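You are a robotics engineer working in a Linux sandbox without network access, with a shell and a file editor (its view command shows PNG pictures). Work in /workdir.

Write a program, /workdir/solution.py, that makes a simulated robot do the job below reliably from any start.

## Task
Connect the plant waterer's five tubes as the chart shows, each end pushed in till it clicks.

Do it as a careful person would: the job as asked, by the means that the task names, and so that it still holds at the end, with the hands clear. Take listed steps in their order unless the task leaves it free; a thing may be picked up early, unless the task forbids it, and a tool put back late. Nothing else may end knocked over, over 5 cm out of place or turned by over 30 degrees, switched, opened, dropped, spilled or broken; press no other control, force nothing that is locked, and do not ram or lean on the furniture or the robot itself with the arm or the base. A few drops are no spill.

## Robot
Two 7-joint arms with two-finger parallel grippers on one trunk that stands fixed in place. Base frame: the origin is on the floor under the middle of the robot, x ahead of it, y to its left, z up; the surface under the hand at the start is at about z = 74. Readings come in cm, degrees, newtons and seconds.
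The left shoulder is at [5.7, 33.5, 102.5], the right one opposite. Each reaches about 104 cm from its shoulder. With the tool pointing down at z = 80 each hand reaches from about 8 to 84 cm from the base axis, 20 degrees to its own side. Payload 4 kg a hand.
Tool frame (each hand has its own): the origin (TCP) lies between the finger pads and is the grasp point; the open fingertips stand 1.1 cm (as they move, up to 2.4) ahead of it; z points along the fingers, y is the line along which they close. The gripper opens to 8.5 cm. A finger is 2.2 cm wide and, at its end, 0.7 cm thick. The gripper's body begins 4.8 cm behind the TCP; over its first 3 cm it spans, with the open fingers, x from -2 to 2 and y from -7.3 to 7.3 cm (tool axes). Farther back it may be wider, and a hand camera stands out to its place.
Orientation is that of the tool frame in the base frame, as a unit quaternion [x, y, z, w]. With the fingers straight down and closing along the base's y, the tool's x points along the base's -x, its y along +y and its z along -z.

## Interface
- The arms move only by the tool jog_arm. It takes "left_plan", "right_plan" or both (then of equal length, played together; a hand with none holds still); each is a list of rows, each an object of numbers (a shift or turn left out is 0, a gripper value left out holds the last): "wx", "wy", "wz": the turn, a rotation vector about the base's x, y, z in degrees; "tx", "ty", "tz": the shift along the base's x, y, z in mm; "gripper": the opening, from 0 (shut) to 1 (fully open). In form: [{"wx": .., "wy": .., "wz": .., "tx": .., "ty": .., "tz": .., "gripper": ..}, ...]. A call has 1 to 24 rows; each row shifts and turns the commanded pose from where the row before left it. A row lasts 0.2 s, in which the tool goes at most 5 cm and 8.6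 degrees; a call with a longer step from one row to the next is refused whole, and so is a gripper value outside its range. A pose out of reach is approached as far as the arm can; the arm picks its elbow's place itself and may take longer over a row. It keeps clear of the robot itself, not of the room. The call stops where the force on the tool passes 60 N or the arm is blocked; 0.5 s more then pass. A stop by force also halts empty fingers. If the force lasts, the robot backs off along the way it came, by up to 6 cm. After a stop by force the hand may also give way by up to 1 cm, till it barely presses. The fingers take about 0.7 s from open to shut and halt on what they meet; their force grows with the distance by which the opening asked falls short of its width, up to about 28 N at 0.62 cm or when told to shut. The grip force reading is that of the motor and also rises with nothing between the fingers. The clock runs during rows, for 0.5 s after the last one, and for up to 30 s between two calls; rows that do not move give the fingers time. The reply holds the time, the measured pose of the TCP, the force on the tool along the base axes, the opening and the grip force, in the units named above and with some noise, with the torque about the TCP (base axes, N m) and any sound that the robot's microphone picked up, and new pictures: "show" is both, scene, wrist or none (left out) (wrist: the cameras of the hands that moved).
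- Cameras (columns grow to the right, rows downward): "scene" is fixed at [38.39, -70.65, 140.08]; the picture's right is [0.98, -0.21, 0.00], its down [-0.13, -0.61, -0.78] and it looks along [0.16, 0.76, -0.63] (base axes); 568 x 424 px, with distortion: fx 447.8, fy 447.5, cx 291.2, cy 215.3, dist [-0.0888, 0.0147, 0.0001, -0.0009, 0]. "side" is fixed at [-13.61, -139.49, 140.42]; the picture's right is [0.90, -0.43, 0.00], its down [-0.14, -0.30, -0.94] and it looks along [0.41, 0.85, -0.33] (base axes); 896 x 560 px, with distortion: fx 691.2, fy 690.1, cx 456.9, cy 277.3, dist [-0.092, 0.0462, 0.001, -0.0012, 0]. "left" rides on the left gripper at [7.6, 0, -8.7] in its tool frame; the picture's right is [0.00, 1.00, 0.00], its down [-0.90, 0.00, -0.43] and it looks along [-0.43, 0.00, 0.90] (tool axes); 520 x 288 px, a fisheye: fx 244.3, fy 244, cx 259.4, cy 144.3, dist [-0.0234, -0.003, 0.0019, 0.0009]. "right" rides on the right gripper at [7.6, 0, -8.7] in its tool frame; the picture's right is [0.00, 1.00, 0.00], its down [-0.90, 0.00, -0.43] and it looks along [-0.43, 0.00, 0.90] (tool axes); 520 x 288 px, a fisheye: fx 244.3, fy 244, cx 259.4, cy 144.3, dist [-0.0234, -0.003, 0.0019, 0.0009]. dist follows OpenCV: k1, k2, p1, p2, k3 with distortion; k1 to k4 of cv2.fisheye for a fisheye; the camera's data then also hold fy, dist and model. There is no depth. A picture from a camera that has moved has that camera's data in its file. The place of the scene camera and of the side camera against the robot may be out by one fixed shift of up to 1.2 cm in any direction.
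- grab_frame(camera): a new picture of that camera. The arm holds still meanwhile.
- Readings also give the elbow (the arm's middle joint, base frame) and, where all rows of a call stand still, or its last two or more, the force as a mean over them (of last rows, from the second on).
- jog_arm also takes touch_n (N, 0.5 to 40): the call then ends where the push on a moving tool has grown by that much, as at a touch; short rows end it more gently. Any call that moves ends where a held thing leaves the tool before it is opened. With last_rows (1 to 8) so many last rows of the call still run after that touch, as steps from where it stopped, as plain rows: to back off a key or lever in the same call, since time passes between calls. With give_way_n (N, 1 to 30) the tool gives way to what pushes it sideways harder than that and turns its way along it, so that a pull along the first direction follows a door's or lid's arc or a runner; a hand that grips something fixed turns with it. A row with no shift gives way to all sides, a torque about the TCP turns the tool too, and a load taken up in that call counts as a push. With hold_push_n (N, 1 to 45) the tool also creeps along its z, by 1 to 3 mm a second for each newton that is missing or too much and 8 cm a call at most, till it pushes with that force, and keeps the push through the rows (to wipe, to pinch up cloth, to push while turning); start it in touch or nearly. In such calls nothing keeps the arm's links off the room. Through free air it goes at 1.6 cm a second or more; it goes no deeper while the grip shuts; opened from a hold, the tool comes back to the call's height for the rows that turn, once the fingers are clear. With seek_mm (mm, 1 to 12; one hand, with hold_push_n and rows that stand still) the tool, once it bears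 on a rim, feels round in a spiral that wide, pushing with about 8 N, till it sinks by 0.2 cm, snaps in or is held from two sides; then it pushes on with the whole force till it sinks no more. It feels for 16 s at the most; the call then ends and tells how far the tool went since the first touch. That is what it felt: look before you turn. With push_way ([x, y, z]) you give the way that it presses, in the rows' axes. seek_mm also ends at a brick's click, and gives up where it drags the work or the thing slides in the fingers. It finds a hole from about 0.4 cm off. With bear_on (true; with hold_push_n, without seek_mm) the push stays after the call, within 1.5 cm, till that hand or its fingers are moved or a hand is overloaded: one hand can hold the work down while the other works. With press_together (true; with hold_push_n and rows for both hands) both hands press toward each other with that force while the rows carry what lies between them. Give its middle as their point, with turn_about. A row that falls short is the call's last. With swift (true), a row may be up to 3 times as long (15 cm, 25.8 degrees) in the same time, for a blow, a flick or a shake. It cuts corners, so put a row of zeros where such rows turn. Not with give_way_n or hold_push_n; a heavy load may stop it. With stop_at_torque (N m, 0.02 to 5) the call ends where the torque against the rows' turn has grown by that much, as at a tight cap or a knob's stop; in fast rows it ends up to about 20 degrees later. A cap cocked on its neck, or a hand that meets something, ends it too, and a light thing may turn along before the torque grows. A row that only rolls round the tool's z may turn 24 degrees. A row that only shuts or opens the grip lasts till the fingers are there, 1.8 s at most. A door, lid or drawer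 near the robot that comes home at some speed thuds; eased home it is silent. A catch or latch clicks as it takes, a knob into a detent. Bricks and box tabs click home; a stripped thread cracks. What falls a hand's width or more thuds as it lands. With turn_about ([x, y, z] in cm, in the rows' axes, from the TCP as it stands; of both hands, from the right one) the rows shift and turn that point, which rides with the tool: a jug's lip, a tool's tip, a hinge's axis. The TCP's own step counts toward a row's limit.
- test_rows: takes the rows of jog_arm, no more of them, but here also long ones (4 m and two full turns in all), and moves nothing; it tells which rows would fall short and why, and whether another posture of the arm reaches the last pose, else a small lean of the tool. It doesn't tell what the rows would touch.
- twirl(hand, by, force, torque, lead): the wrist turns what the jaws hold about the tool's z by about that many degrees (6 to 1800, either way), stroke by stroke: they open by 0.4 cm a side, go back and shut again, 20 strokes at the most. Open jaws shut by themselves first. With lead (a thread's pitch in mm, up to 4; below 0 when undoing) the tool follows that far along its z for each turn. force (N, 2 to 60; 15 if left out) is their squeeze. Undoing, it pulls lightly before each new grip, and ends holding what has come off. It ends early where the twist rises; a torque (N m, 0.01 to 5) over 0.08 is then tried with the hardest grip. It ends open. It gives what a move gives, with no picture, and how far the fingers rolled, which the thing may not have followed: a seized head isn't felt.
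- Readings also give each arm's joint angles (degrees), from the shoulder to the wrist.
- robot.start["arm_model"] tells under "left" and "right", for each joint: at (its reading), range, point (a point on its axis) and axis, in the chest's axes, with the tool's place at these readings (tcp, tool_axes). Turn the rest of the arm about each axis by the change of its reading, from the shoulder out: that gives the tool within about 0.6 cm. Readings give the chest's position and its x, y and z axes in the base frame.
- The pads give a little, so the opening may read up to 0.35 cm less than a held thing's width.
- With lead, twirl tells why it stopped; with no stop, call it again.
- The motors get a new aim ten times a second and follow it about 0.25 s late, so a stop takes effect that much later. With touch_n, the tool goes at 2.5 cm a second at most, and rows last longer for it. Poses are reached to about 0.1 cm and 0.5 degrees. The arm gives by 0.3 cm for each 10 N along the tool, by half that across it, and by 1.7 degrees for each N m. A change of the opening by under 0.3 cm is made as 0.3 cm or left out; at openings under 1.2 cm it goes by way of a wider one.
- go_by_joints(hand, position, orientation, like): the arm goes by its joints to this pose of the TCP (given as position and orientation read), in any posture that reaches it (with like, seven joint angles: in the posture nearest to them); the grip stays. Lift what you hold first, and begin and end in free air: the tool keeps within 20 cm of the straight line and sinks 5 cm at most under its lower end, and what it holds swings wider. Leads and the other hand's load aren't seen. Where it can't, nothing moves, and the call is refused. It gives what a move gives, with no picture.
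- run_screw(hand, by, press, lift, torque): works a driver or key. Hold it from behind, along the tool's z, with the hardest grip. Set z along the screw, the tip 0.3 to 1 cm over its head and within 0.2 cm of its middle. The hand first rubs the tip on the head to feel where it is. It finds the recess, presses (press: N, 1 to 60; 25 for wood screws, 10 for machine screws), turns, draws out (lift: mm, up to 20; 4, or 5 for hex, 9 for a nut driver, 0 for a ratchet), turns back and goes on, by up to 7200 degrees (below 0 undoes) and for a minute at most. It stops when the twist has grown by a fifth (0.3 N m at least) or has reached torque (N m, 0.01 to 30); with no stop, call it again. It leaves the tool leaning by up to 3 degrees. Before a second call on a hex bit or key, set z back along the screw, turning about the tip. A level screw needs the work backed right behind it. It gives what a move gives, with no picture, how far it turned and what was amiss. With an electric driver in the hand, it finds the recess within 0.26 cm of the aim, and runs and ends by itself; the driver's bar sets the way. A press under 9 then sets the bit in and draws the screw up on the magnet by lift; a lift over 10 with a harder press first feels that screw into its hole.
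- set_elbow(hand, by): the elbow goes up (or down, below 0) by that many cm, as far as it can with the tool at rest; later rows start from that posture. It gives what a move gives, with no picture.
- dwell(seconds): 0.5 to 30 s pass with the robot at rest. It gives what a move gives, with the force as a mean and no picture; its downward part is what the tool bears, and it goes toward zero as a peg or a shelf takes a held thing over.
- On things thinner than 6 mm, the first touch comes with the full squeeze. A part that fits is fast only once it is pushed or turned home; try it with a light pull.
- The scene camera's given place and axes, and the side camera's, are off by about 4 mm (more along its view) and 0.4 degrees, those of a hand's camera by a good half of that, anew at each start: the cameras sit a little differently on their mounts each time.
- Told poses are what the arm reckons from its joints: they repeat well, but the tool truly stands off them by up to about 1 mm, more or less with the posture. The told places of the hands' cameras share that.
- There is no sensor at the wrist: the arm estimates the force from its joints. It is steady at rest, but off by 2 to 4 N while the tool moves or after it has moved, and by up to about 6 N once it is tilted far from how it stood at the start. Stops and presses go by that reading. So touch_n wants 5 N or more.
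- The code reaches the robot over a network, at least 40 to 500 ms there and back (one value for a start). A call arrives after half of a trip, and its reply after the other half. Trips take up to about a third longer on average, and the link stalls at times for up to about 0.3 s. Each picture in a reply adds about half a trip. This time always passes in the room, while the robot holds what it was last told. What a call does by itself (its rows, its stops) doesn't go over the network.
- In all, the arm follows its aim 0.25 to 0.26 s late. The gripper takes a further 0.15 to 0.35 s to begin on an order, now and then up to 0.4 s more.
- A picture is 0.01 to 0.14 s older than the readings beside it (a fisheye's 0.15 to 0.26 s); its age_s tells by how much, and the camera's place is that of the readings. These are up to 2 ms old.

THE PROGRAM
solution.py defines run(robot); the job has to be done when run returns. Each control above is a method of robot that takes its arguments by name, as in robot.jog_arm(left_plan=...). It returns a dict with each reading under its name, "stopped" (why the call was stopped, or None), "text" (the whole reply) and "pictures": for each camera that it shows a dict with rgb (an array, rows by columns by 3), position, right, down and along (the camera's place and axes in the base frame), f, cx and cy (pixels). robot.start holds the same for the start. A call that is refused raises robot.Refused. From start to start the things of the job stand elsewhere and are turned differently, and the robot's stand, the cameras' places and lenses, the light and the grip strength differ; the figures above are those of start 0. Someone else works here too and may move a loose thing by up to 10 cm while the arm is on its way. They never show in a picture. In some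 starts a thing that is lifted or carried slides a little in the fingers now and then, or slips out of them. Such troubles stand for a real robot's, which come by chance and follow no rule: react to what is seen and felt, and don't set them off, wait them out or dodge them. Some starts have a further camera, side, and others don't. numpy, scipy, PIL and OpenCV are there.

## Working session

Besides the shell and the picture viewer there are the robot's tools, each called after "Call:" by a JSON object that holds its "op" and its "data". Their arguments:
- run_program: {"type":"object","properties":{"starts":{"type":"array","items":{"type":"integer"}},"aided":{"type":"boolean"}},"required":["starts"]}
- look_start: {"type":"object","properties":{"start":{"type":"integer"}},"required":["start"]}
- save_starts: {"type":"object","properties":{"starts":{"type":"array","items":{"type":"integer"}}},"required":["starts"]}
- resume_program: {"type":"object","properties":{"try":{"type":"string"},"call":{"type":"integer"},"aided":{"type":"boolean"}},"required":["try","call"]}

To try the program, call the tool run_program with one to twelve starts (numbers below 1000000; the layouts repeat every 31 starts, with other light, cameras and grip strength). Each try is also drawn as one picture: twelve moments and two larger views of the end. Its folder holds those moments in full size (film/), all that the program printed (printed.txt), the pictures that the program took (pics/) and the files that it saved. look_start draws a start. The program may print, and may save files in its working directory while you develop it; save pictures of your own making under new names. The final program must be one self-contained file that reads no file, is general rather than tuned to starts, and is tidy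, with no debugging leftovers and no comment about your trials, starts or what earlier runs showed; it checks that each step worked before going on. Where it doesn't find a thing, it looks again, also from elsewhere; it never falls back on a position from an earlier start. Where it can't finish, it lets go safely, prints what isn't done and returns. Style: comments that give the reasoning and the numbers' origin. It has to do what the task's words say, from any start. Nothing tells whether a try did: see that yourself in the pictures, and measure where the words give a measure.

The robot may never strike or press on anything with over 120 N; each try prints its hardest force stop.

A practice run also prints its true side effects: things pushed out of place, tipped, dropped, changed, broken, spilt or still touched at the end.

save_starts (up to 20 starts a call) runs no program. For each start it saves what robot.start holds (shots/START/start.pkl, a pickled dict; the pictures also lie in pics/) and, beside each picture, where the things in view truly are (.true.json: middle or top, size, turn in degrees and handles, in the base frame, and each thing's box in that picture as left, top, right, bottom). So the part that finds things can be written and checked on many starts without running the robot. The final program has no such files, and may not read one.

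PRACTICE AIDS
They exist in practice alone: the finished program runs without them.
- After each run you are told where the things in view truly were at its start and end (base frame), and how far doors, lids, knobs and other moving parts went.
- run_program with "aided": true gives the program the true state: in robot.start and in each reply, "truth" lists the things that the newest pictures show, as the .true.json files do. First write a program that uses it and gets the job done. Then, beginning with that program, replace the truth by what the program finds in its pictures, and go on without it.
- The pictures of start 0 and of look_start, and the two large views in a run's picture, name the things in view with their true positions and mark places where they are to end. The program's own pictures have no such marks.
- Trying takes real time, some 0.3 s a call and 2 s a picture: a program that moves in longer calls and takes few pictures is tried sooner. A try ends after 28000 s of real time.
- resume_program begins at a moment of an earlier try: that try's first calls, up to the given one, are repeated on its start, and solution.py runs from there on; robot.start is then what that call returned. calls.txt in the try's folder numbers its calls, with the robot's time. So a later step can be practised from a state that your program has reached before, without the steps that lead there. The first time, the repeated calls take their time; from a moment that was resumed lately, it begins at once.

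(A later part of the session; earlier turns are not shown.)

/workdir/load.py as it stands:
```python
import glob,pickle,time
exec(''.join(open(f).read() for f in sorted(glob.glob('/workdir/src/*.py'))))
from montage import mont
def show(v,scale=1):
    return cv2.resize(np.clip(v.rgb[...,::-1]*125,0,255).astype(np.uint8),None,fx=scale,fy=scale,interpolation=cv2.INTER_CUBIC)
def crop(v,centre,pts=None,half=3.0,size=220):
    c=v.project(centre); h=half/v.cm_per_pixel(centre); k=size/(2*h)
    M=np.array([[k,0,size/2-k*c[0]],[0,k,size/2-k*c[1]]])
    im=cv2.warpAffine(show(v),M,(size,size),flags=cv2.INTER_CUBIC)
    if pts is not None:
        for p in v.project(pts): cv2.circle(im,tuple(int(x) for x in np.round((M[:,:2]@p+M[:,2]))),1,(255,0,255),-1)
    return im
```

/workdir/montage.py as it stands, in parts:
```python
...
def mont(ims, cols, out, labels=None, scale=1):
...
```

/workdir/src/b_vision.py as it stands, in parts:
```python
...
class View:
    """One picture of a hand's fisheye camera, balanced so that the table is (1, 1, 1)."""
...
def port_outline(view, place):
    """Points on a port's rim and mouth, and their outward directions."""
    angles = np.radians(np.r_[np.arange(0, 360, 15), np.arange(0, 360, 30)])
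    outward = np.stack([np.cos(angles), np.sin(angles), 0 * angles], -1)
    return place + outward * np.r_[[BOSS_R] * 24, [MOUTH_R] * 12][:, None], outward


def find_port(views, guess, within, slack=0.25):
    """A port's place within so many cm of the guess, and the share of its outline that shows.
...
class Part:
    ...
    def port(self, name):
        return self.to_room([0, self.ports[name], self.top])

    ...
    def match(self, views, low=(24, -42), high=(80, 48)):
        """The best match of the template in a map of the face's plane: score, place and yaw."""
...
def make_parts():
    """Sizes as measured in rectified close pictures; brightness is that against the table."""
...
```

```bash
cd /workdir && cat src/b_vision.py
```

```text
# ---------------------------------------------------------------------------- seeing

class View:
    """One picture of a hand's fisheye camera, balanced so that the table is (1, 1, 1)."""

    def __init__(self, picture, grey=None):
        self.eye = np.array(picture["position"], float)
        self.axes = np.array([picture[k] for k in ("right", "down", "along")], float)
        self.focal = np.array([picture["f"], picture["fy"]], float)
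        self.middle = np.array([picture["cx"], picture["cy"]], float)
        self.lens = np.array(picture["dist"], float)
        self.rgb = picture["rgb"].astype(np.float32)
        # The lens's round rim cuts off the corners, about 255 px from the middle.
        rows, cols = np.indices(self.rgb.shape[:2])
        self.free = (np.hypot(cols - self.middle[0], rows - self.middle[1]) < 250).astype(np.float32)
        self.grey = self.table_colour() if grey is None else grey
        self.rgb /= self.grey.astype(np.float32)
        self.masks = {}

    def table_colour(self):
        """The table fills most of what lies before the robot, so the median is its colour."""
        spots = grid([34, -35, TABLE], [60, 35, TABLE], 1.0).reshape(-1, 3)
        colours = self.at(self.rgb, spots[self.sees(spots)])
        return np.median(colours, axis=0) if len(colours) > 50 else np.median(self.rgb, axis=(0, 1))

    def project(self, points):
        p = (np.asarray(points, float) - self.eye) @ self.axes.T
        r = np.hypot(p[..., 0], p[..., 1]) + 1e-12
        t = np.arctan2(r, p[..., 2])
        s = t * np.polyval(np.r_[self.lens[::-1], 1], t * t) / r
        return p[..., :2] * s[..., None] * self.focal + self.middle

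    def cm_per_pixel(self, point):
        return dist(point, self.eye) / self.focal[0]

    @staticmethod
    def sample(image, pixels):
        """The image's values at pixels of any shape; 0 outside of it."""
        flat = pixels.reshape(-1, 2).astype(np.float32)
        padded = np.zeros((len(flat) // 1024 + 1, 1024, 2), np.float32)
        padded.reshape(-1, 2)[:len(flat)] = np.clip(flat, -9, 9999)
        values = cv2.remap(image, padded, None, cv2.INTER_LINEAR)
        return values.reshape(-1, *image.shape[2:])[:len(flat)].reshape(pixels.shape[:-1] + image.shape[2:])

    def at(self, image, points):
        return self.sample(image, self.project(points))

    def sees(self, points):
        return self.at(self.free, points) > 0.5

    def hide(self, corners):
        """Marks the outline of a convex body, such as a finger, as showing nothing."""
        outline = cv2.convexHull(np.clip(self.project(corners), -2000, 2000).astype(np.int32))
        cv2.fillConvexPoly(self.free, outline, 0)

    def blurred(self, image, point, cm):
        return cv2.GaussianBlur(image, (0, 0), max(cm / self.cm_per_pixel(point), 0.5))

    def mask(self, colour):
        """How far each pixel has this tube's colour, from 0 to 1."""
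        if colour not in self.masks:
            rgb = cv2.GaussianBlur(self.rgb, (0, 0), 0.7)
            # The added 0.06 keeps the grain of dark pixels from passing for colour.
            tint = (rgb + 0.06) / (rgb + 0.06).sum(-1, keepdims=True) - 1 / 3
            depth = np.linalg.norm(tint, axis=-1) + 1e-6
            if colour == "black":
                # A black barrel has 0.2 to 0.5 of the table's brightness.
                mask = ramp(rgb.max(-1), 0.72, 0.48) * ramp(depth, 0.11, 0.06)
            else:
                hue = np.array(HUES[colour]) - 1 / 3
                off = np.degrees(np.arccos(np.clip(tint @ unit(hue) / depth, -1, 1)))
                # The trough's terracotta is only some 13 degrees of hue from the red.
                near, far = (7, 15) if colour == "red" else (14, 26)
                mask = ramp(depth / np.linalg.norm(hue), 0.22, 0.55) * ramp(off, far, near)
            self.masks[colour] = (mask * self.free).astype(np.float32)
        return self.masks[colour]

    def strength(self, colour):
        """Like mask, but linear in the pixels' values, so that blur doesn't shift its edges."""
        way = -np.ones(3) / 3 if colour == "black" else unit(np.array(HUES[colour]) - 1 / 3)
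        return (self.rgb @ way).astype(np.float32)

    def edges(self, image, points, outward, reach, signed):
        """Looks for an edge across each point, up to reach pixels either way.

        Gives the edges' pixels, their normals and their steepness. With signed, only an edge
        counts at which the image falls outward.
        """
        pixels = self.project(points)
        across = unit(np.cross(outward, points - self.eye))
        along = self.project(points + 0.1 * across) - pixels
        normal = unit(along[:, ::-1] * [1, -1])
        normal *= np.sign((normal * (self.project(points + 0.1 * outward) - pixels)).sum(1))[:, None]
        steps = np.arange(-reach - 1, reach + 1.01, 0.25)
        spots = (pixels[:, None, None] + steps[:, None, None] * normal[:, None, None]
                 + np.array([-1, 0, 1])[:, None] * along[:, None, None])
        slope = -4 * ndimage.gaussian_filter1d(self.sample(image, spots).mean(2), 3, axis=1, order=1)
        slope = np.maximum(slope, 0) if signed else np.linalg.norm(slope, axis=-1)
        peaks = (slope[:, 1:-1] >= slope[:, :-2]) & (slope[:, 1:-1] > slope[:, 2:])
        rating = slope[:, 1:-1] * peaks * np.exp(-(steps[1:-1] / reach) ** 2) * (abs(steps[1:-1]) <= reach)
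        k, i = rating.argmax(1) + 1, np.arange(len(points))
        before, top, after = slope[i, k - 1], slope[i, k], slope[i, k + 1]
        shift = steps[k] + 0.125 * np.clip((after - before) / (2 * top - before - after + 1e-9), -1, 1)
        shown = (self.sample(self.free, spots[:, [0, -1], 1]).min(1) > 0.5) & (rating.max(1) > 0)
        return pixels + shift[:, None] * normal, normal, top * shown


def fit_outline(views, images, outline, guess, prior, signed, reaches):
    """Moves a model till its outline lies on the edges of all views.

    outline(view, parameters) gives points and their outward directions; prior(parameters) gives
    further residuals. Returns the parameters and the share of the outline that met an edge.
    """
    x = np.append(guess, 0.0)       # the last one: by how many pixels blur swells the outline
    for reach in reaches:
        found = [v.edges(im, *outline(v, x[:-1]), reach, signed) for v, im in zip(views, images)]
        steep = np.concatenate([f[2] for f in found])
        weight = np.minimum(steep / max(np.percentile(steep, 60), 0.02), 1)

        def misses(y):
            return np.concatenate([((v.project(outline(v, y[:-1])[0]) - pixels) * normal).sum(1) + y[-1]
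                                   for v, (pixels, normal, _) in zip(views, found)])

        for _ in range(2):          # edges are good to about 0.5 px; strays lose their weight
            trust = weight / np.sqrt(1 + (misses(x) / (0.35 * reach)) ** 2) / 0.5
            x = least_squares(lambda y: np.r_[misses(y) * trust, prior(y[:-1]), y[-1] / 0.3], x,
                              diff_step=1e-5, max_nfev=8).x
    return x[:-1], float(np.mean((abs(misses(x)) < 1.0) & (weight > 0.3)))


class Plug:
    """A plug's place and axis, and how well it matched."""

    def __init__(self, place, axis, score=0.0):
        self.place, self.axis, self.score = np.array(place, float), unit(axis), score

    @property
    def tip(self):
        return self.place + (BARREL_HALF + SPIGOT) * self.axis


def plug_outline(view, place, axis):
    """Points on the edges between a barrel's colour and the rest, and their outward directions."""
    side = unit(np.cross(axis, place - view.eye))
    near = np.cross(axis, side)
    near *= np.sign(near @ (view.eye - place))
    points, outward = [], []
    for s in (-1.0, -0.6, -0.2, 0.2, 0.6, 1.0):
        for sign in (1, -1):
            points.append(place + s * axis + sign * BARREL_R * side)
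            outward.append(sign * side)
    # An end that faces away shows its rim's near half. On an end that faces the camera the
    # colour ends at the far half of the rim, and at the near half of the cone's foot.
    for end in (1, -1):
        middle = place + end * BARREL_HALF * axis
        facing = end * axis @ (view.eye - middle) > 0
        if not facing:
            arcs = [(BARREL_R, 1, t) for t in (-0.5, -0.35, -0.15, 0.15, 0.35, 0.5)]
        elif end == 1:
            arcs = [(BARREL_R, -1, t) for t in (-0.55, -0.48, -0.4, 0.4, 0.48, 0.55)]
        else:
            arcs = [(CONE_R, 1, t) for t in (-0.3, -0.2, -0.07, 0.07, 0.2, 0.3)]
        for r, half, t in arcs:
            points.append(middle + t * side + half * np.sqrt(r * r - t * t) * near)
            outward.append(end * axis)
    return np.array(points), np.array(outward)


def plug_scores(view, colour, places, axes):
    """How like a plug each place looks with each axis; about 1 for a clean one, 0 for none."""
    ray = unit(places - view.eye)[:, None]
    cos = (ray * axes).sum(-1, keepdims=True)
    along = unit(axes - cos * ray)
    sin = np.sqrt(1 - cos ** 2)
    end = BARREL_HALF * sin + 0.6 * BARREL_R * abs(cos)
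    pixels = view.project(places)[:, None]
    slopes = np.stack([view.project(places + 0.1 * e) - pixels[:, 0] for e in (X, Y, Z)], 1) * 10
    along, side = along @ slopes, np.cross(ray, along) @ slopes
    mask = view.mask(colour)

    def mean(lengths, widths):
        return np.mean([view.sample(mask, pixels + s * along + t * side)
                        for s in lengths for t in widths], axis=0)

    inside = mean([k * end for k in (-0.78, -0.3, 0.3, 0.78)], (-0.45, 0, 0.45))
    beside = mean([k * end for k in (-0.7, 0, 0.7)], (-1.0, 1.0))
    beyond = mean([end + 0.4, -end - 0.4], (-0.5, 0.5))
    # The tube tells the plug's back from its front.
    tube = mean([-end - 1.2, -end - 1.8], (-0.2, 0, 0.2)) - mean([end + 1.2, end + 1.8], (-0.2, 0, 0.2))
    return 0.85 * inside - 0.55 * beside - 0.35 * beyond + 0.2 * tube


def refine_plug(views, colour, plug, slack=(0.6, 0.6, 0.6), lean=0.3, frame=np.eye(3)):
    """Fits a plug to the edges. slack (cm, along frame's columns) and lean (rad) say how far
    off the given plug may be."""
    def outline(view, x):
        return plug_outline(view, x[:3], unit(x[3:]))

    def prior(x):
        return np.r_[(x[:3] - plug.place) @ frame / slack, (x[3:] - plug.axis) / lean]

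    first = max(2.5, 0.3 / views[0].cm_per_pixel(plug.place))
    x, share = fit_outline(views, [v.strength(colour) for v in views], outline,
                           np.r_[plug.place, plug.axis], prior, True, (first, 2.5, 1.8))
    return Plug(x[:3], x[3:], share)


def find_plugs(views, colour, places, axes, most=2):
    """The plugs of this colour among the places and axes on offer, the likeliest first."""
    places = places.reshape(-1, 3)
    middle = places.mean(0)
    # Blurred by half a barrel's radius, a barrel stays over 0.6 and a tube falls under it.
    thick = np.array([v.at(v.blurred(v.mask(colour), middle, 0.35), places) for v in views])
    broad = np.array([v.at(v.blurred(v.mask(colour), middle, 1.5), places) for v in views])
    rating = np.where(thick.min(0) > 0.5, (thick - broad).mean(0), 0)
    best = np.argsort(-rating)[:max(60000 // len(axes), 300)]
    places = places[best[rating[best] > 0.1]]
    if not len(places):
        return []
    scores = np.mean([plug_scores(v, colour, places, axes) for v in views], axis=0)
    plugs = []
    while len(plugs) < most and scores.max() > 0.42:
        i, k = np.unravel_index(scores.argmax(), scores.shape)
        plugs.append(Plug(places[i], axes[k], float(scores[i, k])))
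        # Another plug may touch this one, but can't overlap it.
        off = places - places[i]
        lengthwise = off @ axes[k]
        scores[(abs(lengthwise) < 2.4) & (np.linalg.norm(off - lengthwise[:, None] * axes[k], axis=1) < 1.25)] = 0
    return plugs


def port_outline(view, place):
    """Points on a port's rim and mouth, and their outward directions."""
    angles = np.radians(np.r_[np.arange(0, 360, 15), np.arange(0, 360, 30)])
    outward = np.stack([np.cos(angles), np.sin(angles), 0 * angles], -1)
    return place + outward * np.r_[[BOSS_R] * 24, [MOUTH_R] * 12][:, None], outward


def find_port(views, guess, within, slack=0.25):
    """A port's place within so many cm of the guess, and the share of its outline that shows.
    slack (cm) is how far off the guess's height may be."""
    places = grid(guess - [within, within, 0], guess + [within, within, 0], 0.07).reshape(-1, 3)
    scores = 0
    for view in views:
        ring, outward = port_outline(view, np.zeros(3))
        # The foot of the boss and its flanks tell the top's rim from the foot's.
        toward = unit((view.eye - guess) * [1, 1, 0])
        front = np.flatnonzero(outward[:24] @ toward > 0.2)[::2]
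        flanks = np.cross(Z, toward) * np.array([[1], [-1], [1], [-1]])
        ring = np.r_[ring, ring[front] - BOSS_HEIGHT * Z, BOSS_R * flanks - np.outer([0.4, 0.4, 0.8, 0.8], Z)]
        outward = np.r_[outward, outward[front], flanks]
        along = view.project(guess + ring + 0.1 * np.cross(outward, Z)) - view.project(guess + ring)
        normal = unit(along[:, ::-1] * [1, -1])
        light = view.blurred(np.sqrt(view.rgb[..., 2].copy()), guess, 0.07)
        slopes = np.dstack([cv2.Sobel(light, -1, 1, 0), cv2.Sobel(light, -1, 0, 1)]) / 8
        across = abs((view.at(slopes, places[:, None] + ring) * normal).sum(-1))
        # Steepness per cm, capped so that one strong edge can't outweigh a whole faint ring.
        scores = scores + np.minimum(across / view.cm_per_pixel(guess), 0.3).mean(1)
    coarse = places[scores.argmax()]

    def prior(x):
        return (x - coarse) / [1.0, 1.0, slack]

    return fit_outline(views, [v.rgb for v in views], port_outline, coarse, prior, False, (2.5, 2.0, 1.5))


class Part:
    """The pump, the trough or the tank: how it looks from above, and where it stands.

    Its own axes are u (away from the robot) and v (to the left), from the middle of its ports.
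    """

    def __init__(self, ports, top, face, body, shade, marks):
        self.ports = ports          # each port's v
        self.top = top              # height of the ports' tops
        self.face = face            # height of the face they stand on
        self.body = body            # least u, greatest u and half the length along v
        self.shade = shade          # brightness of the face, and of the ports
        self.marks = marks          # patches on the face: u, v, half sizes, brightness
        self.place, self.yaw = None, 0.0

    def to_room(self, points):
        return np.asarray(points, float) @ turn(Z, self.yaw).T + self.place * [1, 1, 0]

    def port(self, name):
        return self.to_room([0, self.ports[name], self.top])

    def template(self, yaw, step):
        u0, u1, half = self.body
        size = step * np.ceil(np.array([max(-u0, u1) + 1.5, half + 1.5, 0]) / step)
        u, v, _ = np.moveaxis(grid(-size, size, step)[:, :, 0] @ turn(Z, yaw), -1, 0)
        image = np.where((u > u0) & (u < u1) & (abs(v) < half), self.shade[0], 1.0)
        for mu, mv, du, dv, shade in self.marks:
            image[(abs(u - mu) < du) & (abs(v - mv) < dv)] = shade
        for pv in self.ports.values():
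            image[np.hypot(u, v - pv) < BOSS_R] = self.shade[1]
        return cv2.GaussianBlur(image.astype(np.float32), (0, 0), 1.0), size

    def match(self, views, low=(24, -42), high=(80, 48)):
        """The best match of the template in a map of the face's plane: score, place and yaw."""
        step, best = 0.3, (0.0, None, 0.0)
        height = (self.top + self.face) / 2
        margin = np.array([9, self.body[2] + 2, 0])
        spots = grid([*low, height] - margin, [*high, height] + margin, step)[:, :, 0]
        for view in views:
            image = np.where(view.sees(spots), np.minimum(view.at(view.rgb[..., 2].copy(), spots), 1.7), 1)
            for yaw in range(-45, 46, 3):
                template, size = self.template(yaw, step)
                scores = cv2.matchTemplate(image.astype(np.float32), template, cv2.TM_CCOEFF_NORMED)
                i, k = np.unravel_index(scores.argmax(), scores.shape)
                if scores[i, k] > best[0]:
                    best = (float(scores[i, k]), spots[i, k] + size, float(yaw))
        return best


def make_parts():
    """Sizes as measured in rectified close pictures; brightness is that against the table."""
    pump = dict(zip(("IN", "1", "2", "3", "4"), 3.85 * np.array([2, 1, 0, -1, -2])))
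    trough = dict(zip(("PARSLEY", "ROCKET", "OREGANO", "CHARD"), 8.25 * np.array([1.5, 0.5, -0.5, -1.5])))
    return {
        "pump": Part(pump, 79.6, 78.4, (-5.5, 2.5, 10.0), (1.6, 0.9),
                     [(-3.2, v, 0.8, 0.5, 1.1) for v in pump.values()]),
        "trough": Part(trough, 81.8, 80.6, (-4.5, 6.7, 17.0), (0.25, 1.3),
                       [(-3.2, v, 1.0, 3.4, 1.4) for v in trough.values()]),
        "tank": Part({"TANK": 0.0}, 85.2, 84.0, (-6.5, 3.9, 5.7), (0.4, 1.4), [(-3.6, 0, 0.6, 2.4, 1.2)]),
    }
```

```bash
cd /workdir && cat src/c_motion.py && cat e3.py
```

```text
# ---------------------------------------------------------------------------- moving

DOWN = np.diag([-1.0, 1.0, -1.0])   # fingers down, camera toward the robot
FULL_OPENING = 8.5
CAMERA = np.array([7.6, 0.0, -8.7])


def tool_axes(camera_azimuth, tilt=0.0, lean_azimuth=None):
    """The hand with its camera toward one azimuth, leaning by tilt toward that or another one."""
    lean = camera_azimuth if lean_azimuth is None else lean_azimuth
    return turn(heading(lean + 90), tilt) @ turn(Z, camera_azimuth - 180) @ DOWN


def lean_and_spin(axes):
    """Splits an orientation into a lean (a level rotation vector) and the camera's azimuth."""
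    up = -axes[:, 2]
    lean = unit(np.cross(Z, up)) * np.arccos(np.clip(up[2], -1, 1))
    return lean, azimuth_of(Rotation.from_rotvec(-lean).apply(axes[:, 0]))


class Leg:
    """A stretch of a hand's way: straight, with lean and spin changing evenly."""

    def __init__(self, start, end, extra_spin=0):
        self.start, self.end = start, end
        self.lean, self.spin = lean_and_spin(start[1])
        lean, spin = lean_and_spin(end[1])
        self.more_lean, self.more_spin = lean - self.lean, wrap(spin - self.spin) + extra_spin
        self.length = dist(start[0], end[0])
        self.angle = np.hypot(np.degrees(np.linalg.norm(self.more_lean)), self.more_spin)

    def pose(self, share):
        lean = Rotation.from_rotvec(self.lean + share * self.more_lean).as_matrix()
        return (self.start[0] + share * (self.end[0] - self.start[0]),
                lean @ tool_axes(self.spin + share * self.more_spin))

    def rows(self, shares):
        poses = [self.pose(s) for s in shares]
        steps = [np.r_[10 * (b[0] - a[0]), Rotation.from_matrix(b[1] @ a[1].T).as_rotvec(degrees=True)]
                 for a, b in zip(poses, poses[1:])]
        return [dict(zip(("tx", "ty", "tz", "wx", "wy", "wz"), map(float, s))) for s in steps]


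class Arm:
    """One arm: its last readings, and a model of how its joints will move."""

    def __init__(self, name, start):
        self.name, self.side = name, 1 if name == "left" else -1
        model = start["arm_model"][name]
        chest, origin = np.array(start["chest axes"]).T, np.array(start["chest position"])
        self.zero, self.limit = np.array(model["at"]), np.array(model["range"])
        self.points = np.array(model["point"]) @ chest.T + origin
        self.hinges = unit(np.array(model["axis"]) @ chest.T)
        self.tool = chest @ model["tcp"] + origin, chest @ np.array(model["tool_axes"]).T
        self.read(start)
        self.aim = self.pose

    def read(self, reply):
        self.place = np.array(reply[self.name + "_position"], float)
        self.axes = Rotation.from_quat(reply[self.name + "_orientation"]).as_matrix()
        self.joints = np.array(reply[self.name + "_joint angles"], float)
        self.force = np.array(reply.get(self.name + "_mean force", reply[self.name + "_contact_force"]))
        self.opening = reply[self.name + "_width"]

    @property
    def pose(self):
        return self.place, self.axes

    def forward(self, joints):
        """The tool's place and axes, and each joint's point and axis."""
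        turns = Rotation.from_rotvec(self.hinges * np.radians(joints - self.zero)[:, None]).as_matrix()
        axes, shift, points, hinges = np.eye(3), np.zeros(3), [], []
        for point, hinge, own in zip(self.points, self.hinges, turns):
            points.append(axes @ point + shift)
            hinges.append(axes @ hinge)
            shift, axes = shift + axes @ (point - own @ point), axes @ own
        return axes @ self.tool[0] + shift, axes @ self.tool[1], np.array(points), np.array(hinges)

    def follow(self, joints, leg):
        """The joints after a leg, and the worst miss on it (cm, or degrees over 3).

        Like the robot, it takes the least joint motion and holds a joint at its limit.
        """
        count, worst = int(max(leg.length / 4, leg.angle / 10)) + 1, 0.0
        for k in range(1, count + 1):
            goal, goal_axes = leg.pose(k / count)
            for attempt in range(4):
                place, axes, points, hinges = self.forward(joints)
                miss = np.r_[(goal - place) / 20, Rotation.from_matrix(goal_axes @ axes.T).as_rotvec()]
                if attempt == 3 or np.linalg.norm(miss) < 0.003:
                    break
                slopes = np.r_[np.cross(hinges, place - points).T / 20, hinges.T]
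                for _ in range(2):
                    step = np.degrees(slopes.T @ np.linalg.solve(slopes @ slopes.T + 1e-3 * np.eye(6), miss))
                    moved = np.clip(joints + step, self.limit[:, 0] + 1, self.limit[:, 1] - 1)
                    slopes = slopes * (moved == joints + step)
                joints = moved
            worst = max(worst, 20 * np.linalg.norm(miss))
        return joints, worst

    def leg_to(self, pose, start=None, joints=None):
        """The leg to a pose. The last joint can't pass its end stop, so the hand may have to
        spin the long way round."""
        start, joints = start or self.aim, self.joints if joints is None else joints
        leg = Leg(start, pose)
        after, miss = self.follow(joints, leg)
        if miss > 0.5 and abs(after[6]) > 165:
            other = Leg(start, pose, -360 * np.sign(leg.more_spin))
            if self.follow(joints, other)[1] < miss:
                return other
        return leg


class Mishap(Exception):
    """A step didn't work out; the text says how."""


class Rig:
    """The robot with both arms and their cameras."""

    def __init__(self, robot):
        self.robot = robot
        self.arms = {name: Arm(name, robot.start) for name in ("left", "right")}
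        self.grey = {}

    def note(self, reply):
        for arm in self.arms.values():
            arm.read(reply)
        return reply

    def jog(self, plans, **options):
        reply = self.note(self.robot.jog_arm(**{arm.name + "_plan": rows for arm, rows in plans.items()},
                                             **options))
        return reply

    def move(self, goals, speed=4.5, opening=None, **options):
        """Takes hands to poses together. speed is in cm a row; the first and last rows are shorter."""
        legs = {arm: arm.leg_to(pose) for arm, pose in goals.items()}
        # The robot takes 8.6 degrees a row at most.
        need = max(max(leg.length / speed, leg.angle / min(8.2, 3 * speed)) for leg in legs.values())
        sizes = np.r_[0.5, np.ones(max(int(np.ceil(need - 1)), 0)), 0.5]
        shares = np.r_[0, np.cumsum(sizes) / sizes.sum()]
        plans = {arm: leg.rows(shares) for arm, leg in legs.items()}
        for arm, width in (opening or {}).items():
            plans[arm][0]["gripper"] = width / FULL_OPENING
        for k in range(0, len(sizes), 24):
            reply = self.jog({arm: rows[k:k + 24] for arm, rows in plans.items()}, **options)
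            if reply["stopped"]:
                break
        for arm, pose in goals.items():
            arm.aim = arm.pose
        return reply

    def grip(self, arm, width):
        return self.jog({arm: [{"gripper": width / FULL_OPENING}]})

    def look(self, arm):
        view = View(self.robot.grab_frame(camera=arm.name)["pictures"][arm.name], self.grey.get(arm.name))
        return view
def main(robot):
    rig=Rig(robot); L,R=rig.arms['left'],rig.arms['right']
    S=tool_axes(180,10,0)
    rig.move({L:(np.array([40,16,109.]),S),R:(np.array([40,-16,109.]),S)}); say('survey',L,R)
    V=[rig.look(L),rig.look(R)]
    P=make_parts()
    sc,c,yaw=P['pump'].match(V); P['pump'].place,P['pump'].yaw=c,yaw
    sc,P['trough'].place,P['trough'].yaw=P['trough'].match(V,c[:2]+[7,-12],c[:2]+[18,3])
    sc,P['tank'].place,P['tank'].yaw=P['tank'].match(V,c[:2]+[7,15],c[:2]+[22,30])
    print({n:(p.place,p.yaw) for n,p in P.items()})
    c=c*[1,1,0]
    rig.move({L:(c+[-7,24,98],S),R:(c+[-7,-24,98],S)}); say('side',L,R); rig.look(L); rig.look(R)
    def over(port,az,up,lat=0):
        T=tool_axes(az,30); return (port+[0,0,2.4+up]-1.4*T[:,2]+lat*T[:,1],T)
    rig.move({L:over(P['tank'].port('TANK'),90,9,-2.5),R:over(P['pump'].port('2'),180,14,-2.5)},opening={L:1.4,R:1.4})
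    for up,lat in ((5,-2.5),(2,0)):
        rig.move({L:over(P['tank'].port('TANK'),90,up,lat),R:over(P['pump'].port('2'),180,up,lat)}); say('ports',L,R); rig.look(L); rig.look(R)
    rig.move({R:(c+[0,-15,103],tool_axes(-90,20))})
    for up,lat in ((5,-2.5),(2,0)):
        rig.move({R:over(P['trough'].port('OREGANO'),-90,up,lat)}); say('ports',R); rig.look(R)
    rig.move({L:(c+[0,24,103],tool_axes(180)),R:(c+[-5,-20,105],tool_axes(180))},opening={L:2.6,R:2.6}); say('home',L,R)
    for arm,col in ((R,'red'),(L,'green'),(R,'yellow')):
        rig.look(arm); E=robot.ends(col)
        if not E: continue
        e=E[0 if col!='green' else -1]; p=np.array(e['centre']); T=tool_axes(e['yaw']+90+(180 if abs(wrap(e['yaw']+90))<90 else 0))
        rig.move({arm:(p+[0,0,8],T)},opening={arm:2.6}); rig.look(arm)
        print(col,'moved?',p,[t['centre'] for t in robot.ends(col)])
        rig.move({arm:(p+[0,0,2.0],T)}); rig.grip(arm,0)
        for d in ([0,0,6],[0,0,15],[0,0,30],[8,-10*arm.side,38],[0,0,38],[0,0,15],[0,0,2.1]):
            rig.move({arm:(p+d,T)})
            E=robot.ends(col)
            e=min(E,key=lambda t:dist(t['centre'],arm.place))
            print(col,robot.t,d,'w',arm.opening,((e['centre']-arm.place)@arm.axes).round(1),e['yaw'],e['tilt'])
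        rig.grip(arm,2.6); rig.move({arm:(c+[-5,22*arm.side,103],T)})
```

```bash
cd /workdir && cat > t1.py <<'E'
from load import *
for s in (3,9,13,14,19,25):
    log=pickle.load(open(f'runs/006_start{s}/log.pkl','rb'))
    fr=[(i,k['camera'],r) for i,(n,k,r) in enumerate(log) if n=='grab_frame']
    print(s,[(i,c) for i,c,r in fr])
    if s==3:
        for t in log[0][2]['truth']: print(t)
        print(fr[0][2].keys(), fr[0][2]['pictures']['left'].keys())
    ims=[r['pictures'][c]['rgb'][...,::-1] for i,c,r in fr]
    mont(ims,4,f'tmp/r6_{s}.png',[f'{j}{c[0]}' for j,(i,c,r) in enumerate(fr)],0.8)
E
cat montage.py; python3 t1.py
```

```text
import sys, cv2, numpy as np
def mont(ims, cols, out, labels=None, scale=1):
    h=max(i.shape[0] for i in ims); w=max(i.shape[1] for i in ims)
    rows=(len(ims)+cols-1)//cols
    M=np.zeros((rows*h,cols*w,3),np.uint8)
    for k,i in enumerate(ims):
        i=i.copy()
        if i.ndim==2: i=cv2.cvtColor(i,cv2.COLOR_GRAY2BGR)
        if labels: cv2.putText(i,str(labels[k]),(3,14),0,0.5,(0,255,255),1)
        M[k//cols*h:k//cols*h+i.shape[0],k%cols*w:k%cols*w+i.shape[1]]=i
    if scale!=1: M=cv2.resize(M,None,fx=scale,fy=scale,interpolation=cv2.INTER_CUBIC if scale>1 else cv2.INTER_AREA)
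    cv2.imwrite(out,M)
if __name__=='__main__':
    out=sys.argv[1]; cols=int(sys.argv[2]); sc=float(sys.argv[3])
    mont([cv2.imread(f) for f in sys.argv[4:]],cols,out,[f[-28:] for f in sys.argv[4:]],sc)
3 [(2, 'left'), (3, 'right'), (5, 'left'), (6, 'right'), (10, 'left'), (11, 'right'), (13, 'left'), (14, 'right'), (18, 'right'), (20, 'right'), (22, 'right'), (24, 'right'), (36, 'left'), (38, 'left'), (50, 'right'), (52, 'right')]
{'name': 'blue tube', 'centre': [41.4, 34.6, 74.4], 'corners': [[35.2, 35.1, 74.2], [47.7, 30.9, 74.7], [48.8, 32.9, 74.7], [36.6, 38.0, 74.2]], 'top_z': 74.7}
{'name': 'blue tube connector', 'centre': [50.6, 32.0, 74.7], 'size': [1.4, 1.4, 4.2], 'yaw': -118.0, 'tilt': 90, 'foot_top_z': [74.0, 75.4]}
{'name': 'blue tube connector', 'centre': [49.7, 30.4, 74.7], 'size': [1.4, 1.4, 4.2], 'yaw': -105.0, 'tilt': 90, 'foot_top_z': [74.0, 75.4]}
{'name': 'black tube', 'centre': [35.9, 22.7, 75.9], 'corners': [[29.2, 22.8, 76.5], [42.8, 20.6, 74.7], [43.2, 24.4, 75.3], [29.2, 23.0, 75.9]], 'top_z': 78.2}
{'name': 'black tube connector', 'centre': [45.0, 25.0, 74.9], 'size': [1.4, 1.4, 4.2], 'yaw': 134.0, 'tilt': 78, 'foot_top_z': [73.6, 76.3]}
{'name': 'black tube connector', 'centre': [44.7, 20.0, 74.7], 'size': [1.4, 1.4, 4.2], 'yaw': 69.0, 'tilt': 92, 'foot_top_z': [73.8, 75.6]}
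{'name': 'green tube', 'centre': [32.7, 15.0, 74.3], 'corners': [[26.5, 14.9, 73.9], [39.1, 10.7, 74.7], [40.4, 14.9, 74.7], [27.4, 18.1, 74.0]], 'top_z': 74.7}
{'name': 'green tube connector', 'centre': [42.3, 14.3, 74.7], 'size': [1.4, 1.4, 4.2], 'yaw': -107.0, 'tilt': 90, 'foot_top_z': [74.0, 75.4]}
{'name': 'green tube connector', 'centre': [41.0, 10.1, 74.7], 'size': [1.4, 1.4, 4.2], 'yaw': -107.0, 'tilt': 90, 'foot_top_z': [74.0, 75.4]}
{'name': 'red tube', 'centre': [37.9, -22.4, 74.4], 'corners': [[31.9, -23.6, 74.2], [32.8, -26.3, 74.2], [45.5, -21.4, 74.7], [43.8, -17.3, 74.7]], 'top_z': 74.7}
{'name': 'red tube connector', 'centre': [45.6, -16.5, 74.7], 'size': [1.4, 1.4, 4.2], 'yaw': -66.0, 'tilt': 90, 'foot_top_z': [74.0, 75.4]}
{'name': 'red tube connector', 'centre': [47.4, -20.6, 74.7], 'size': [1.4, 1.4, 4.2], 'yaw': -66.0, 'tilt': 90, 'foot_top_z': [74.0, 75.4]}
{'name': 'yellow tube', 'centre': [43.8, -29.5, 74.4], 'corners': [[37.3, -30.6, 74.2], [51.0, -32.2, 74.7], [51.3, -27.8, 74.7], [37.5, -28.1, 74.3]], 'top_z': 74.7}
{'name': 'yellow tube connector', 'centre': [53.3, -28.0, 74.7], 'size': [1.4, 1.4, 4.2], 'yaw': -94.0, 'tilt': 90, 'foot_top_z': [74.0, 75.4]}
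{'name': 'yellow tube connector', 'centre': [53.0, -32.4, 74.7], 'size': [1.4, 1.4, 4.2], 'yaw': -94.0, 'tilt': 90, 'foot_top_z': [74.0, 75.4]}
{'name': 'herb trough', 'centre': [64.0, -8.9, 79.6], 'size': [34.4, 11.2, 11.3], 'yaw': -91.0, 'tilt': 0, 'foot_top_z': [74.0, 85.3]}
dict_keys(['stopped', 'text', 'taken', 'truth', 'pictures']) dict_keys(['position', 'right', 'down', 'along', 'f', 'cx', 'cy', 'fy', 'dist', 'model', 'age_s', 'rgb'])
9 [(2, 'left'), (3, 'right'), (5, 'left'), (6, 'right'), (10, 'left'), (11, 'right'), (13, 'left'), (14, 'right'), (18, 'right'), (20, 'right'), (22, 'right'), (24, 'right'), (37, 'left'), (39, 'left'), (51, 'right'), (53, 'right')]
13 [(2, 'left'), (3, 'right'), (5, 'left'), (6, 'right'), (9, 'left'), (10, 'right'), (12, 'left'), (13, 'right'), (16, 'right'), (19, 'right'), (21, 'right'), (23, 'right'), (36, 'left'), (38, 'left'), (51, 'right'), (53, 'right')]
14 [(2, 'left'), (3, 'right'), (5, 'left'), (6, 'right'), (10, 'left'), (11, 'right'), (13, 'left'), (14, 'right'), (18, 'right'), (20, 'right'), (22, 'right'), (24, 'right'), (36, 'left'), (38, 'left'), (51, 'right'), (53, 'right')]
19 [(2, 'left'), (3, 'right'), (5, 'left'), (6, 'right'), (10, 'left'), (11, 'right'), (13, 'left'), (14, 'right'), (17, 'right'), (20, 'right'), (22, 'right'), (24, 'right'), (36, 'left'), (38, 'left'), (50, 'right'), (52, 'right')]
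25 [(2, 'left'), (3, 'right'), (5, 'left'), (6, 'right'), (10, 'left'), (11, 'right'), (13, 'left'), (14, 'right'), (18, 'right'), (20, 'right'), (22, 'right'), (24, 'right'), (36, 'left'), (38, 'left'), (50, 'right'), (53, 'right')]
```

View /workdir/tmp/r6_3.png

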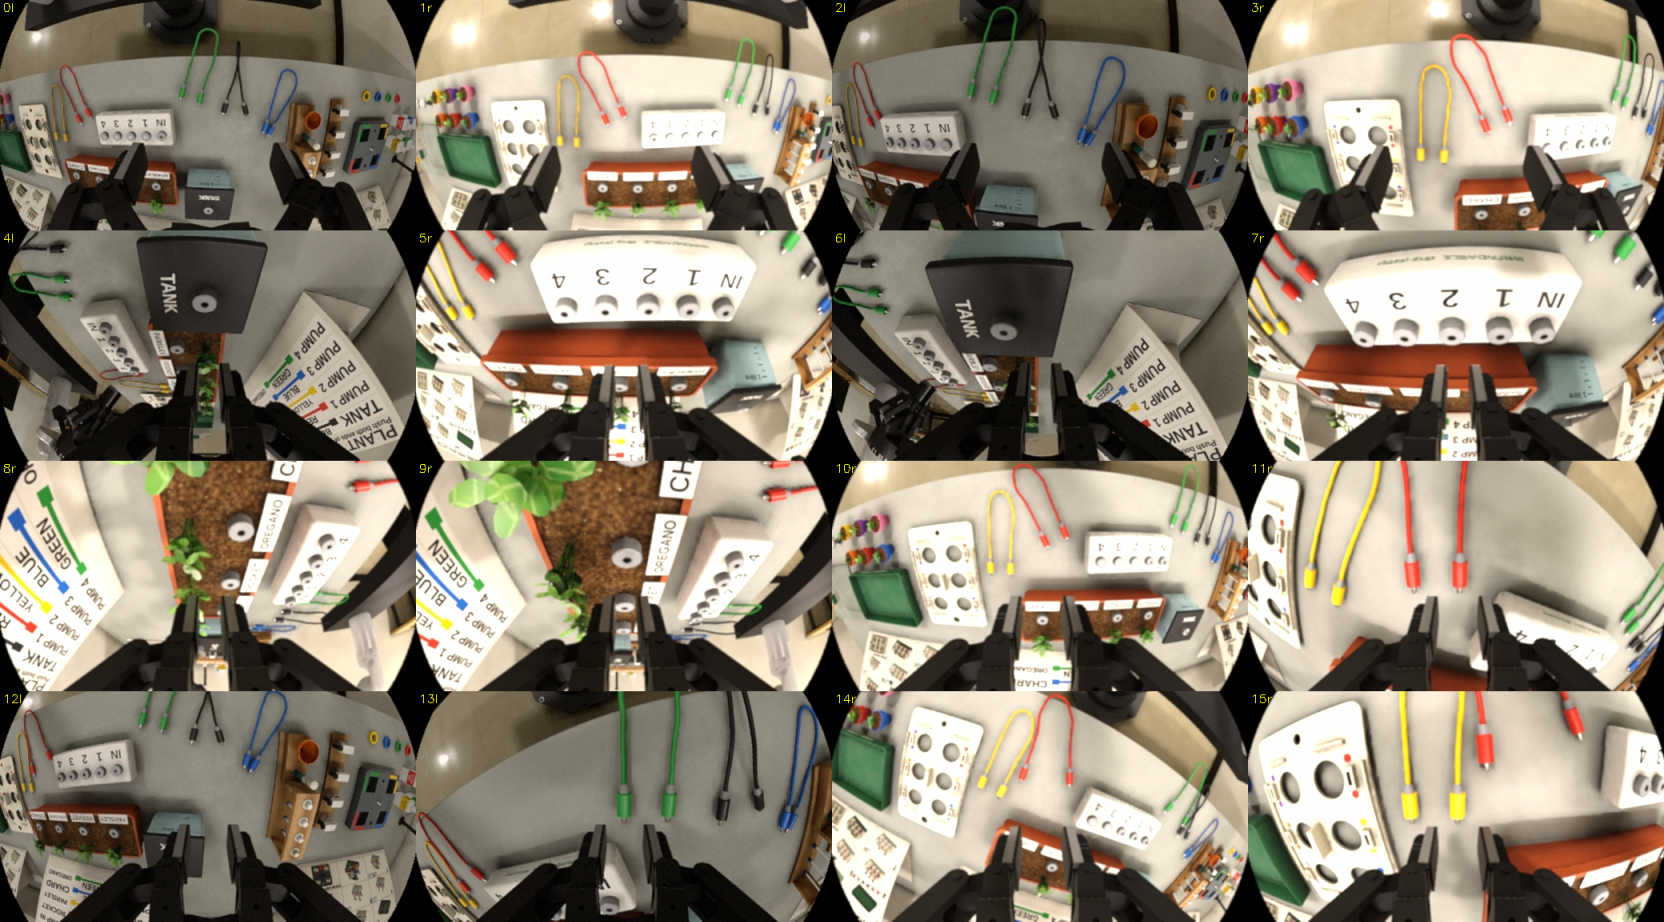

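```bash
cd /workdir && cat > t2.py <<'E'
from load import *
np.set_printoptions(precision=2,suppress=True)
ims=[]
for s in (3,9,13,14,19,25):
    log=pickle.load(open(f'runs/006_start{s}/log.pkl','rb'))
    fr=[(i,k['camera'],r) for i,(n,k,r) in enumerate(log) if n=='grab_frame']
    V=[View(r['pictures'][c]) for i,c,r in fr]
    print(s,'grey',[v.grey.round().astype(int).tolist() for v in V[:4]])
    P=make_parts()
    sc,c,yaw=P['pump'].match(V[:2]); P['pump'].place,P['pump'].yaw=c,yaw
    s2,P['trough'].place,P['trough'].yaw=P['trough'].match(V[:2],c[:2]+[7,-12],c[:2]+[18,3])
    s3,P['tank'].place,P['tank'].yaw=P['tank'].match(V[:2],c[:2]+[7,15],c[:2]+[22,30])
    print(' ',sc,s2,s3,{n:(p.place.round(1).tolist(),p.yaw) for n,p in P.items()})
    tr={}
    for n,k,r in log:
        for t in r.get('truth',[]): 
            if 'tube' not in t['name']: tr[t['name']]=t
    for n,t in tr.items(): print('   T',n,t.get('centre'),t.get('size'),t.get('yaw'))
    for (part,name,idx) in (('tank','TANK',(4,6)),('pump','2',(5,7)),('pump','1',(5,7)),('pump','3',(5,7)),('trough','OREGANO',(8,9))):
        g=P[part].port(name); t0=time.time()
        vs=[View(fr[j][2]['pictures'][fr[j][1]],V[0 if fr[j][1]=='left' else 1].grey) for j in idx]
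        x,sh=find_port(vs,g,1.5,1.0)
        x1,sh1=find_port(vs[1:],g,1.5,0.05)
        print('  ',name,g,x,round(sh,2),x1,round(sh1,2),round(time.time()-t0,2))
        if name in('TANK','2','OREGANO'):
            ims+= [crop(v,x,port_outline(v,x)[0],2.5,200) for v in vs]
mont(ims,6,'tmp/p.png')
E
python3 t2.py
```

```text
3 grey [[132, 127, 116], [231, 219, 198], [120, 116, 106], [236, 224, 202]]
  0.8226937651634216 0.5680637359619141 0.5173564553260803 {'pump': ([49.5, -1.5, 79.0], 3.0), 'trough': ([62.5, -8.5, 81.2], 0.0), 'tank': ([70.0, 16.0, 84.6], 3.0)}
   T herb trough [64.0, -8.9, 79.6] [34.4, 11.2, 11.3] -91.0
   T drip pump [49.1, -2.1, 76.8] [20.0, 8.0, 5.6] -88.0
   T mini funnel [46.2, 40.5, 78.0] [4.4, 4.2, 6.4] 90.0
   T sealed water tank [66.5, 16.1, 79.6] [11.4, 10.4, 11.2] -94.0
   T neck brush [51.2, 40.5, 79.8] [1.5, 1.5, 10.0] 90.0
   T pot holder [56.0, -44.0, 75.8] [27.0, 17.0, 3.6] 0.0
   TANK [70.  16.  85.2] [68.43 15.82 84.89] 0.65 [68.5  16.17 85.2 ] 0.72 0.07
   2 [49.5 -1.5 79.6] [50.25 -1.88 79.76] 0.57 [50.46 -1.89 79.59] 0.56 0.07
   1 [49.3   2.34 79.6 ] [50.25  2.01 79.66] 0.67 [50.33  2.03 79.59] 0.67 0.06
   3 [49.7  -5.34 79.6 ] [50.38 -5.72 79.75] 0.54 [50.59 -5.8  79.59] 0.64 0.06
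   OREGANO [ 62.5  -12.63  81.8 ] [ 62.27 -12.99  81.87] 0.83 [ 62.27 -13.02  81.83] 0.86 0.06
9 grey [[153, 147, 134], [153, 149, 136], [141, 136, 125], [155, 151, 137]]
  0.7936537861824036 0.5874985456466675 0.8843829035758972 {'pump': ([51.9, 2.1, 79.0], 0.0), 'trough': ([62.2, -2.5, 81.2], -3.0), 'tank': ([67.6, 23.2, 84.6], 0.0)}
   T drip pump [51.6, 2.5, 76.8] [20.0, 8.0, 5.6] -88.0
   T mini funnel [46.2, 45.5, 78.0] [4.4, 4.2, 6.4] 90.0
   T sealed water tank [67.5, 24.2, 79.6] [11.4, 10.4, 11.2] -91.0
   T herb trough [63.8, -2.7, 79.6] [34.4, 11.2, 11.3] -92.0
   T pot holder [56.0, -39.0, 75.8] [27.0, 17.0, 3.6] 0.0
   TANK [67.6 23.2 85.2] [67.77 24.61 85.45] 0.86 [67.78 24.28 85.19] 0.86 0.06
   2 [51.9  2.1 79.6] [52.25  2.63 79.65] 0.69 [52.28  2.62 79.6 ] 0.67 0.06
   1 [51.9   5.95 79.6 ] [52.13  6.46 79.62] 0.82 [52.13  6.45 79.6 ] 0.86 0.06
   3 [51.9  -1.75 79.6 ] [52.31 -1.19 79.71] 0.69 [52.42 -1.24 79.59] 0.67 0.06
   OREGANO [61.98 -6.62 81.8 ] [61.98 -7.37 81.88] 0.89 [61.98 -7.27 81.8 ] 0.81 0.06
13 grey [[103, 97, 80], [110, 101, 83], [102, 91, 76], [110, 98, 82]]
  0.7338675260543823 0.7851625680923462 0.7796084880828857 {'pump': ([36.0, 3.3, 79.0], 3.0), 'trough': ([47.2, -2.8, 81.2], 0.0), 'tank': ([52.9, 22.0, 84.6], -6.0)}
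   T herb trough [48.6, -2.7, 79.6] [34.4, 11.2, 11.3] -89.0
   T sealed water tank [52.4, 22.9, 79.6] [11.4, 10.4, 11.2] -97.0
   T mini funnel [31.2, 45.5, 78.0] [4.4, 4.2, 6.4] 90.0
   T drip pump [34.8, 3.8, 76.8] [20.0, 8.0, 5.6] -87.0
   T pot holder [41.0, -39.0, 75.8] [27.0, 17.0, 3.6] 0.0
   TANK [52.9 22.  85.2] [52.91 22.49 84.84] 0.92 [52.91 22.89 85.18] 0.89 0.06
   2 [36.   3.3 79.6] [36.19  4.12 79.58] 0.69 [36.17  4.12 79.59] 0.75 0.06
   1 [35.8   7.14 79.6 ] [36.01  7.94 79.55] 0.71 [35.97  7.92 79.59] 0.78 0.06
   3 [36.2  -0.54 79.6 ] [36.4   0.31 79.58] 0.67 [36.39  0.31 79.59] 0.75 0.06
   OREGANO [47.2  -6.93 81.8 ] [46.96 -6.83 81.8 ] 0.92 [46.93 -6.9  81.8 ] 0.89 0.06
14 grey [[113, 115, 108], [132, 135, 131], [99, 100, 95], [125, 127, 123]]
  0.8012214303016663 0.5441923141479492 0.5797289609909058 {'pump': ([51.0, -7.5, 79.0], -9.0), 'trough': ([62.5, -10.9, 81.2], -3.0), 'tank': ([73.9, 10.0, 84.6], -12.0)}
   T drip pump [50.1, -6.8, 76.8] [20.0, 8.0, 5.6] -100.0
   T mini funnel [46.2, 35.5, 78.0] [4.4, 4.2, 6.4] 90.0
   T sealed water tank [66.7, 15.9, 79.6] [11.4, 10.4, 11.2] -61.0
   T herb trough [64.0, -10.6, 79.6] [34.4, 11.2, 11.3] -92.0
   T pot holder [58.6, -46.6, 75.9] [27.0, 17.0, 3.6] -14.0
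   TANK [73.9 10.  85.2] [72.38 10.33 85.38] 0.57 [72.44 10.86 85.21] 0.58 0.06
   2 [51.  -7.5 79.6] [51.5  -7.13 79.58] 0.69 [51.47 -7.13 79.59] 0.75 0.06
   1 [51.6 -3.7 79.6] [52.18 -3.38 79.57] 0.69 [52.16 -3.38 79.59] 0.78 0.06
   3 [ 50.4 -11.3  79.6] [ 50.79 -10.89  79.61] 0.69 [ 50.79 -10.89  79.59] 0.75 0.06
   OREGANO [ 62.28 -15.02  81.8 ] [ 62.29 -14.51  81.68] 0.93 [ 62.28 -14.64  81.79] 0.92 0.06
19 grey [[119, 113, 96], [114, 110, 94], [130, 123, 105], [110, 105, 90]]
  0.7833825349807739 0.6748676300048828 0.7459115982055664 {'pump': ([42.6, 2.4, 79.0], 3.0), 'trough': ([53.2, -2.5, 81.2], 0.0), 'tank': ([56.8, 23.8, 84.6], 9.0)}
   T sealed water tank [56.0, 24.8, 79.6] [11.4, 10.4, 11.2] -81.0
   T neck brush [41.2, 45.5, 79.8] [1.5, 1.5, 10.0] 90.0
   T drip pump [41.3, 2.8, 76.8] [20.0, 8.0, 5.6] -87.0
   T herb trough [54.4, -2.3, 79.6] [34.4, 11.2, 11.3] -89.0
   T pot holder [46.0, -39.0, 75.8] [27.0, 17.0, 3.6] 0.0
   TANK [56.8 23.8 85.2] [56.45 25.23 85.35] 0.89 [56.45 25.02 85.2 ] 0.83 0.06
   2 [42.6  2.4 79.6] [42.81  2.8  79.58] 0.62 [42.77  2.79 79.6 ] 0.69 0.06
   1 [42.4   6.24 79.6 ] [42.68  6.7  79.53] 0.71 [42.56  6.66 79.6 ] 0.72 0.06
   3 [42.8  -1.44 79.6 ] [42.91 -1.07 79.67] 0.61 [42.96 -1.09 79.59] 0.75 0.06
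   OREGANO [53.2  -6.63 81.8 ] [53.06 -6.58 82.03] 0.74 [53.03 -6.36 81.81] 0.89 0.06
25 grey [[121, 117, 106], [123, 115, 101], [119, 115, 104], [116, 109, 96]]
  0.8358281254768372 0.619388222694397 0.6189312934875488 {'pump': ([46.5, 2.4, 79.0], 3.0), 'trough': ([57.7, -1.9, 81.2], 0.0), 'tank': ([59.8, 28.0, 84.6], 12.0)}
   T drip pump [45.4, 3.0, 76.8] [20.0, 8.0, 5.6] -87.0
   T mini funnel [41.2, 45.5, 78.0] [4.4, 4.2, 6.4] 90.0
   T sealed water tank [59.5, 28.0, 79.6] [11.4, 10.4, 11.2] -78.0
   T herb trough [59.4, -2.2, 79.6] [34.4, 11.2, 11.3] -89.0
   T pot holder [51.0, -39.0, 75.8] [27.0, 17.0, 3.6] 0.0
   TANK [59.8 28.  85.2] [59.91 28.11 85.24] 0.92 [59.92 28.05 85.2 ] 0.89 0.06
   2 [46.5  2.4 79.6] [46.47  2.81 79.83] 0.68 [46.73  2.82 79.6 ] 0.75 0.06
   1 [46.3   6.24 79.6 ] [46.4   6.64 79.76] 0.71 [46.52  6.68 79.6 ] 0.83 0.06
   3 [46.7  -1.44 79.6 ] [46.59 -0.97 79.87] 0.67 [46.89 -1.06 79.6 ] 0.72 0.06
   OREGANO [57.7  -6.03 81.8 ] [58.12 -6.45 81.99] 0.89 [58.13 -6.25 81.81] 0.86 0.06
```

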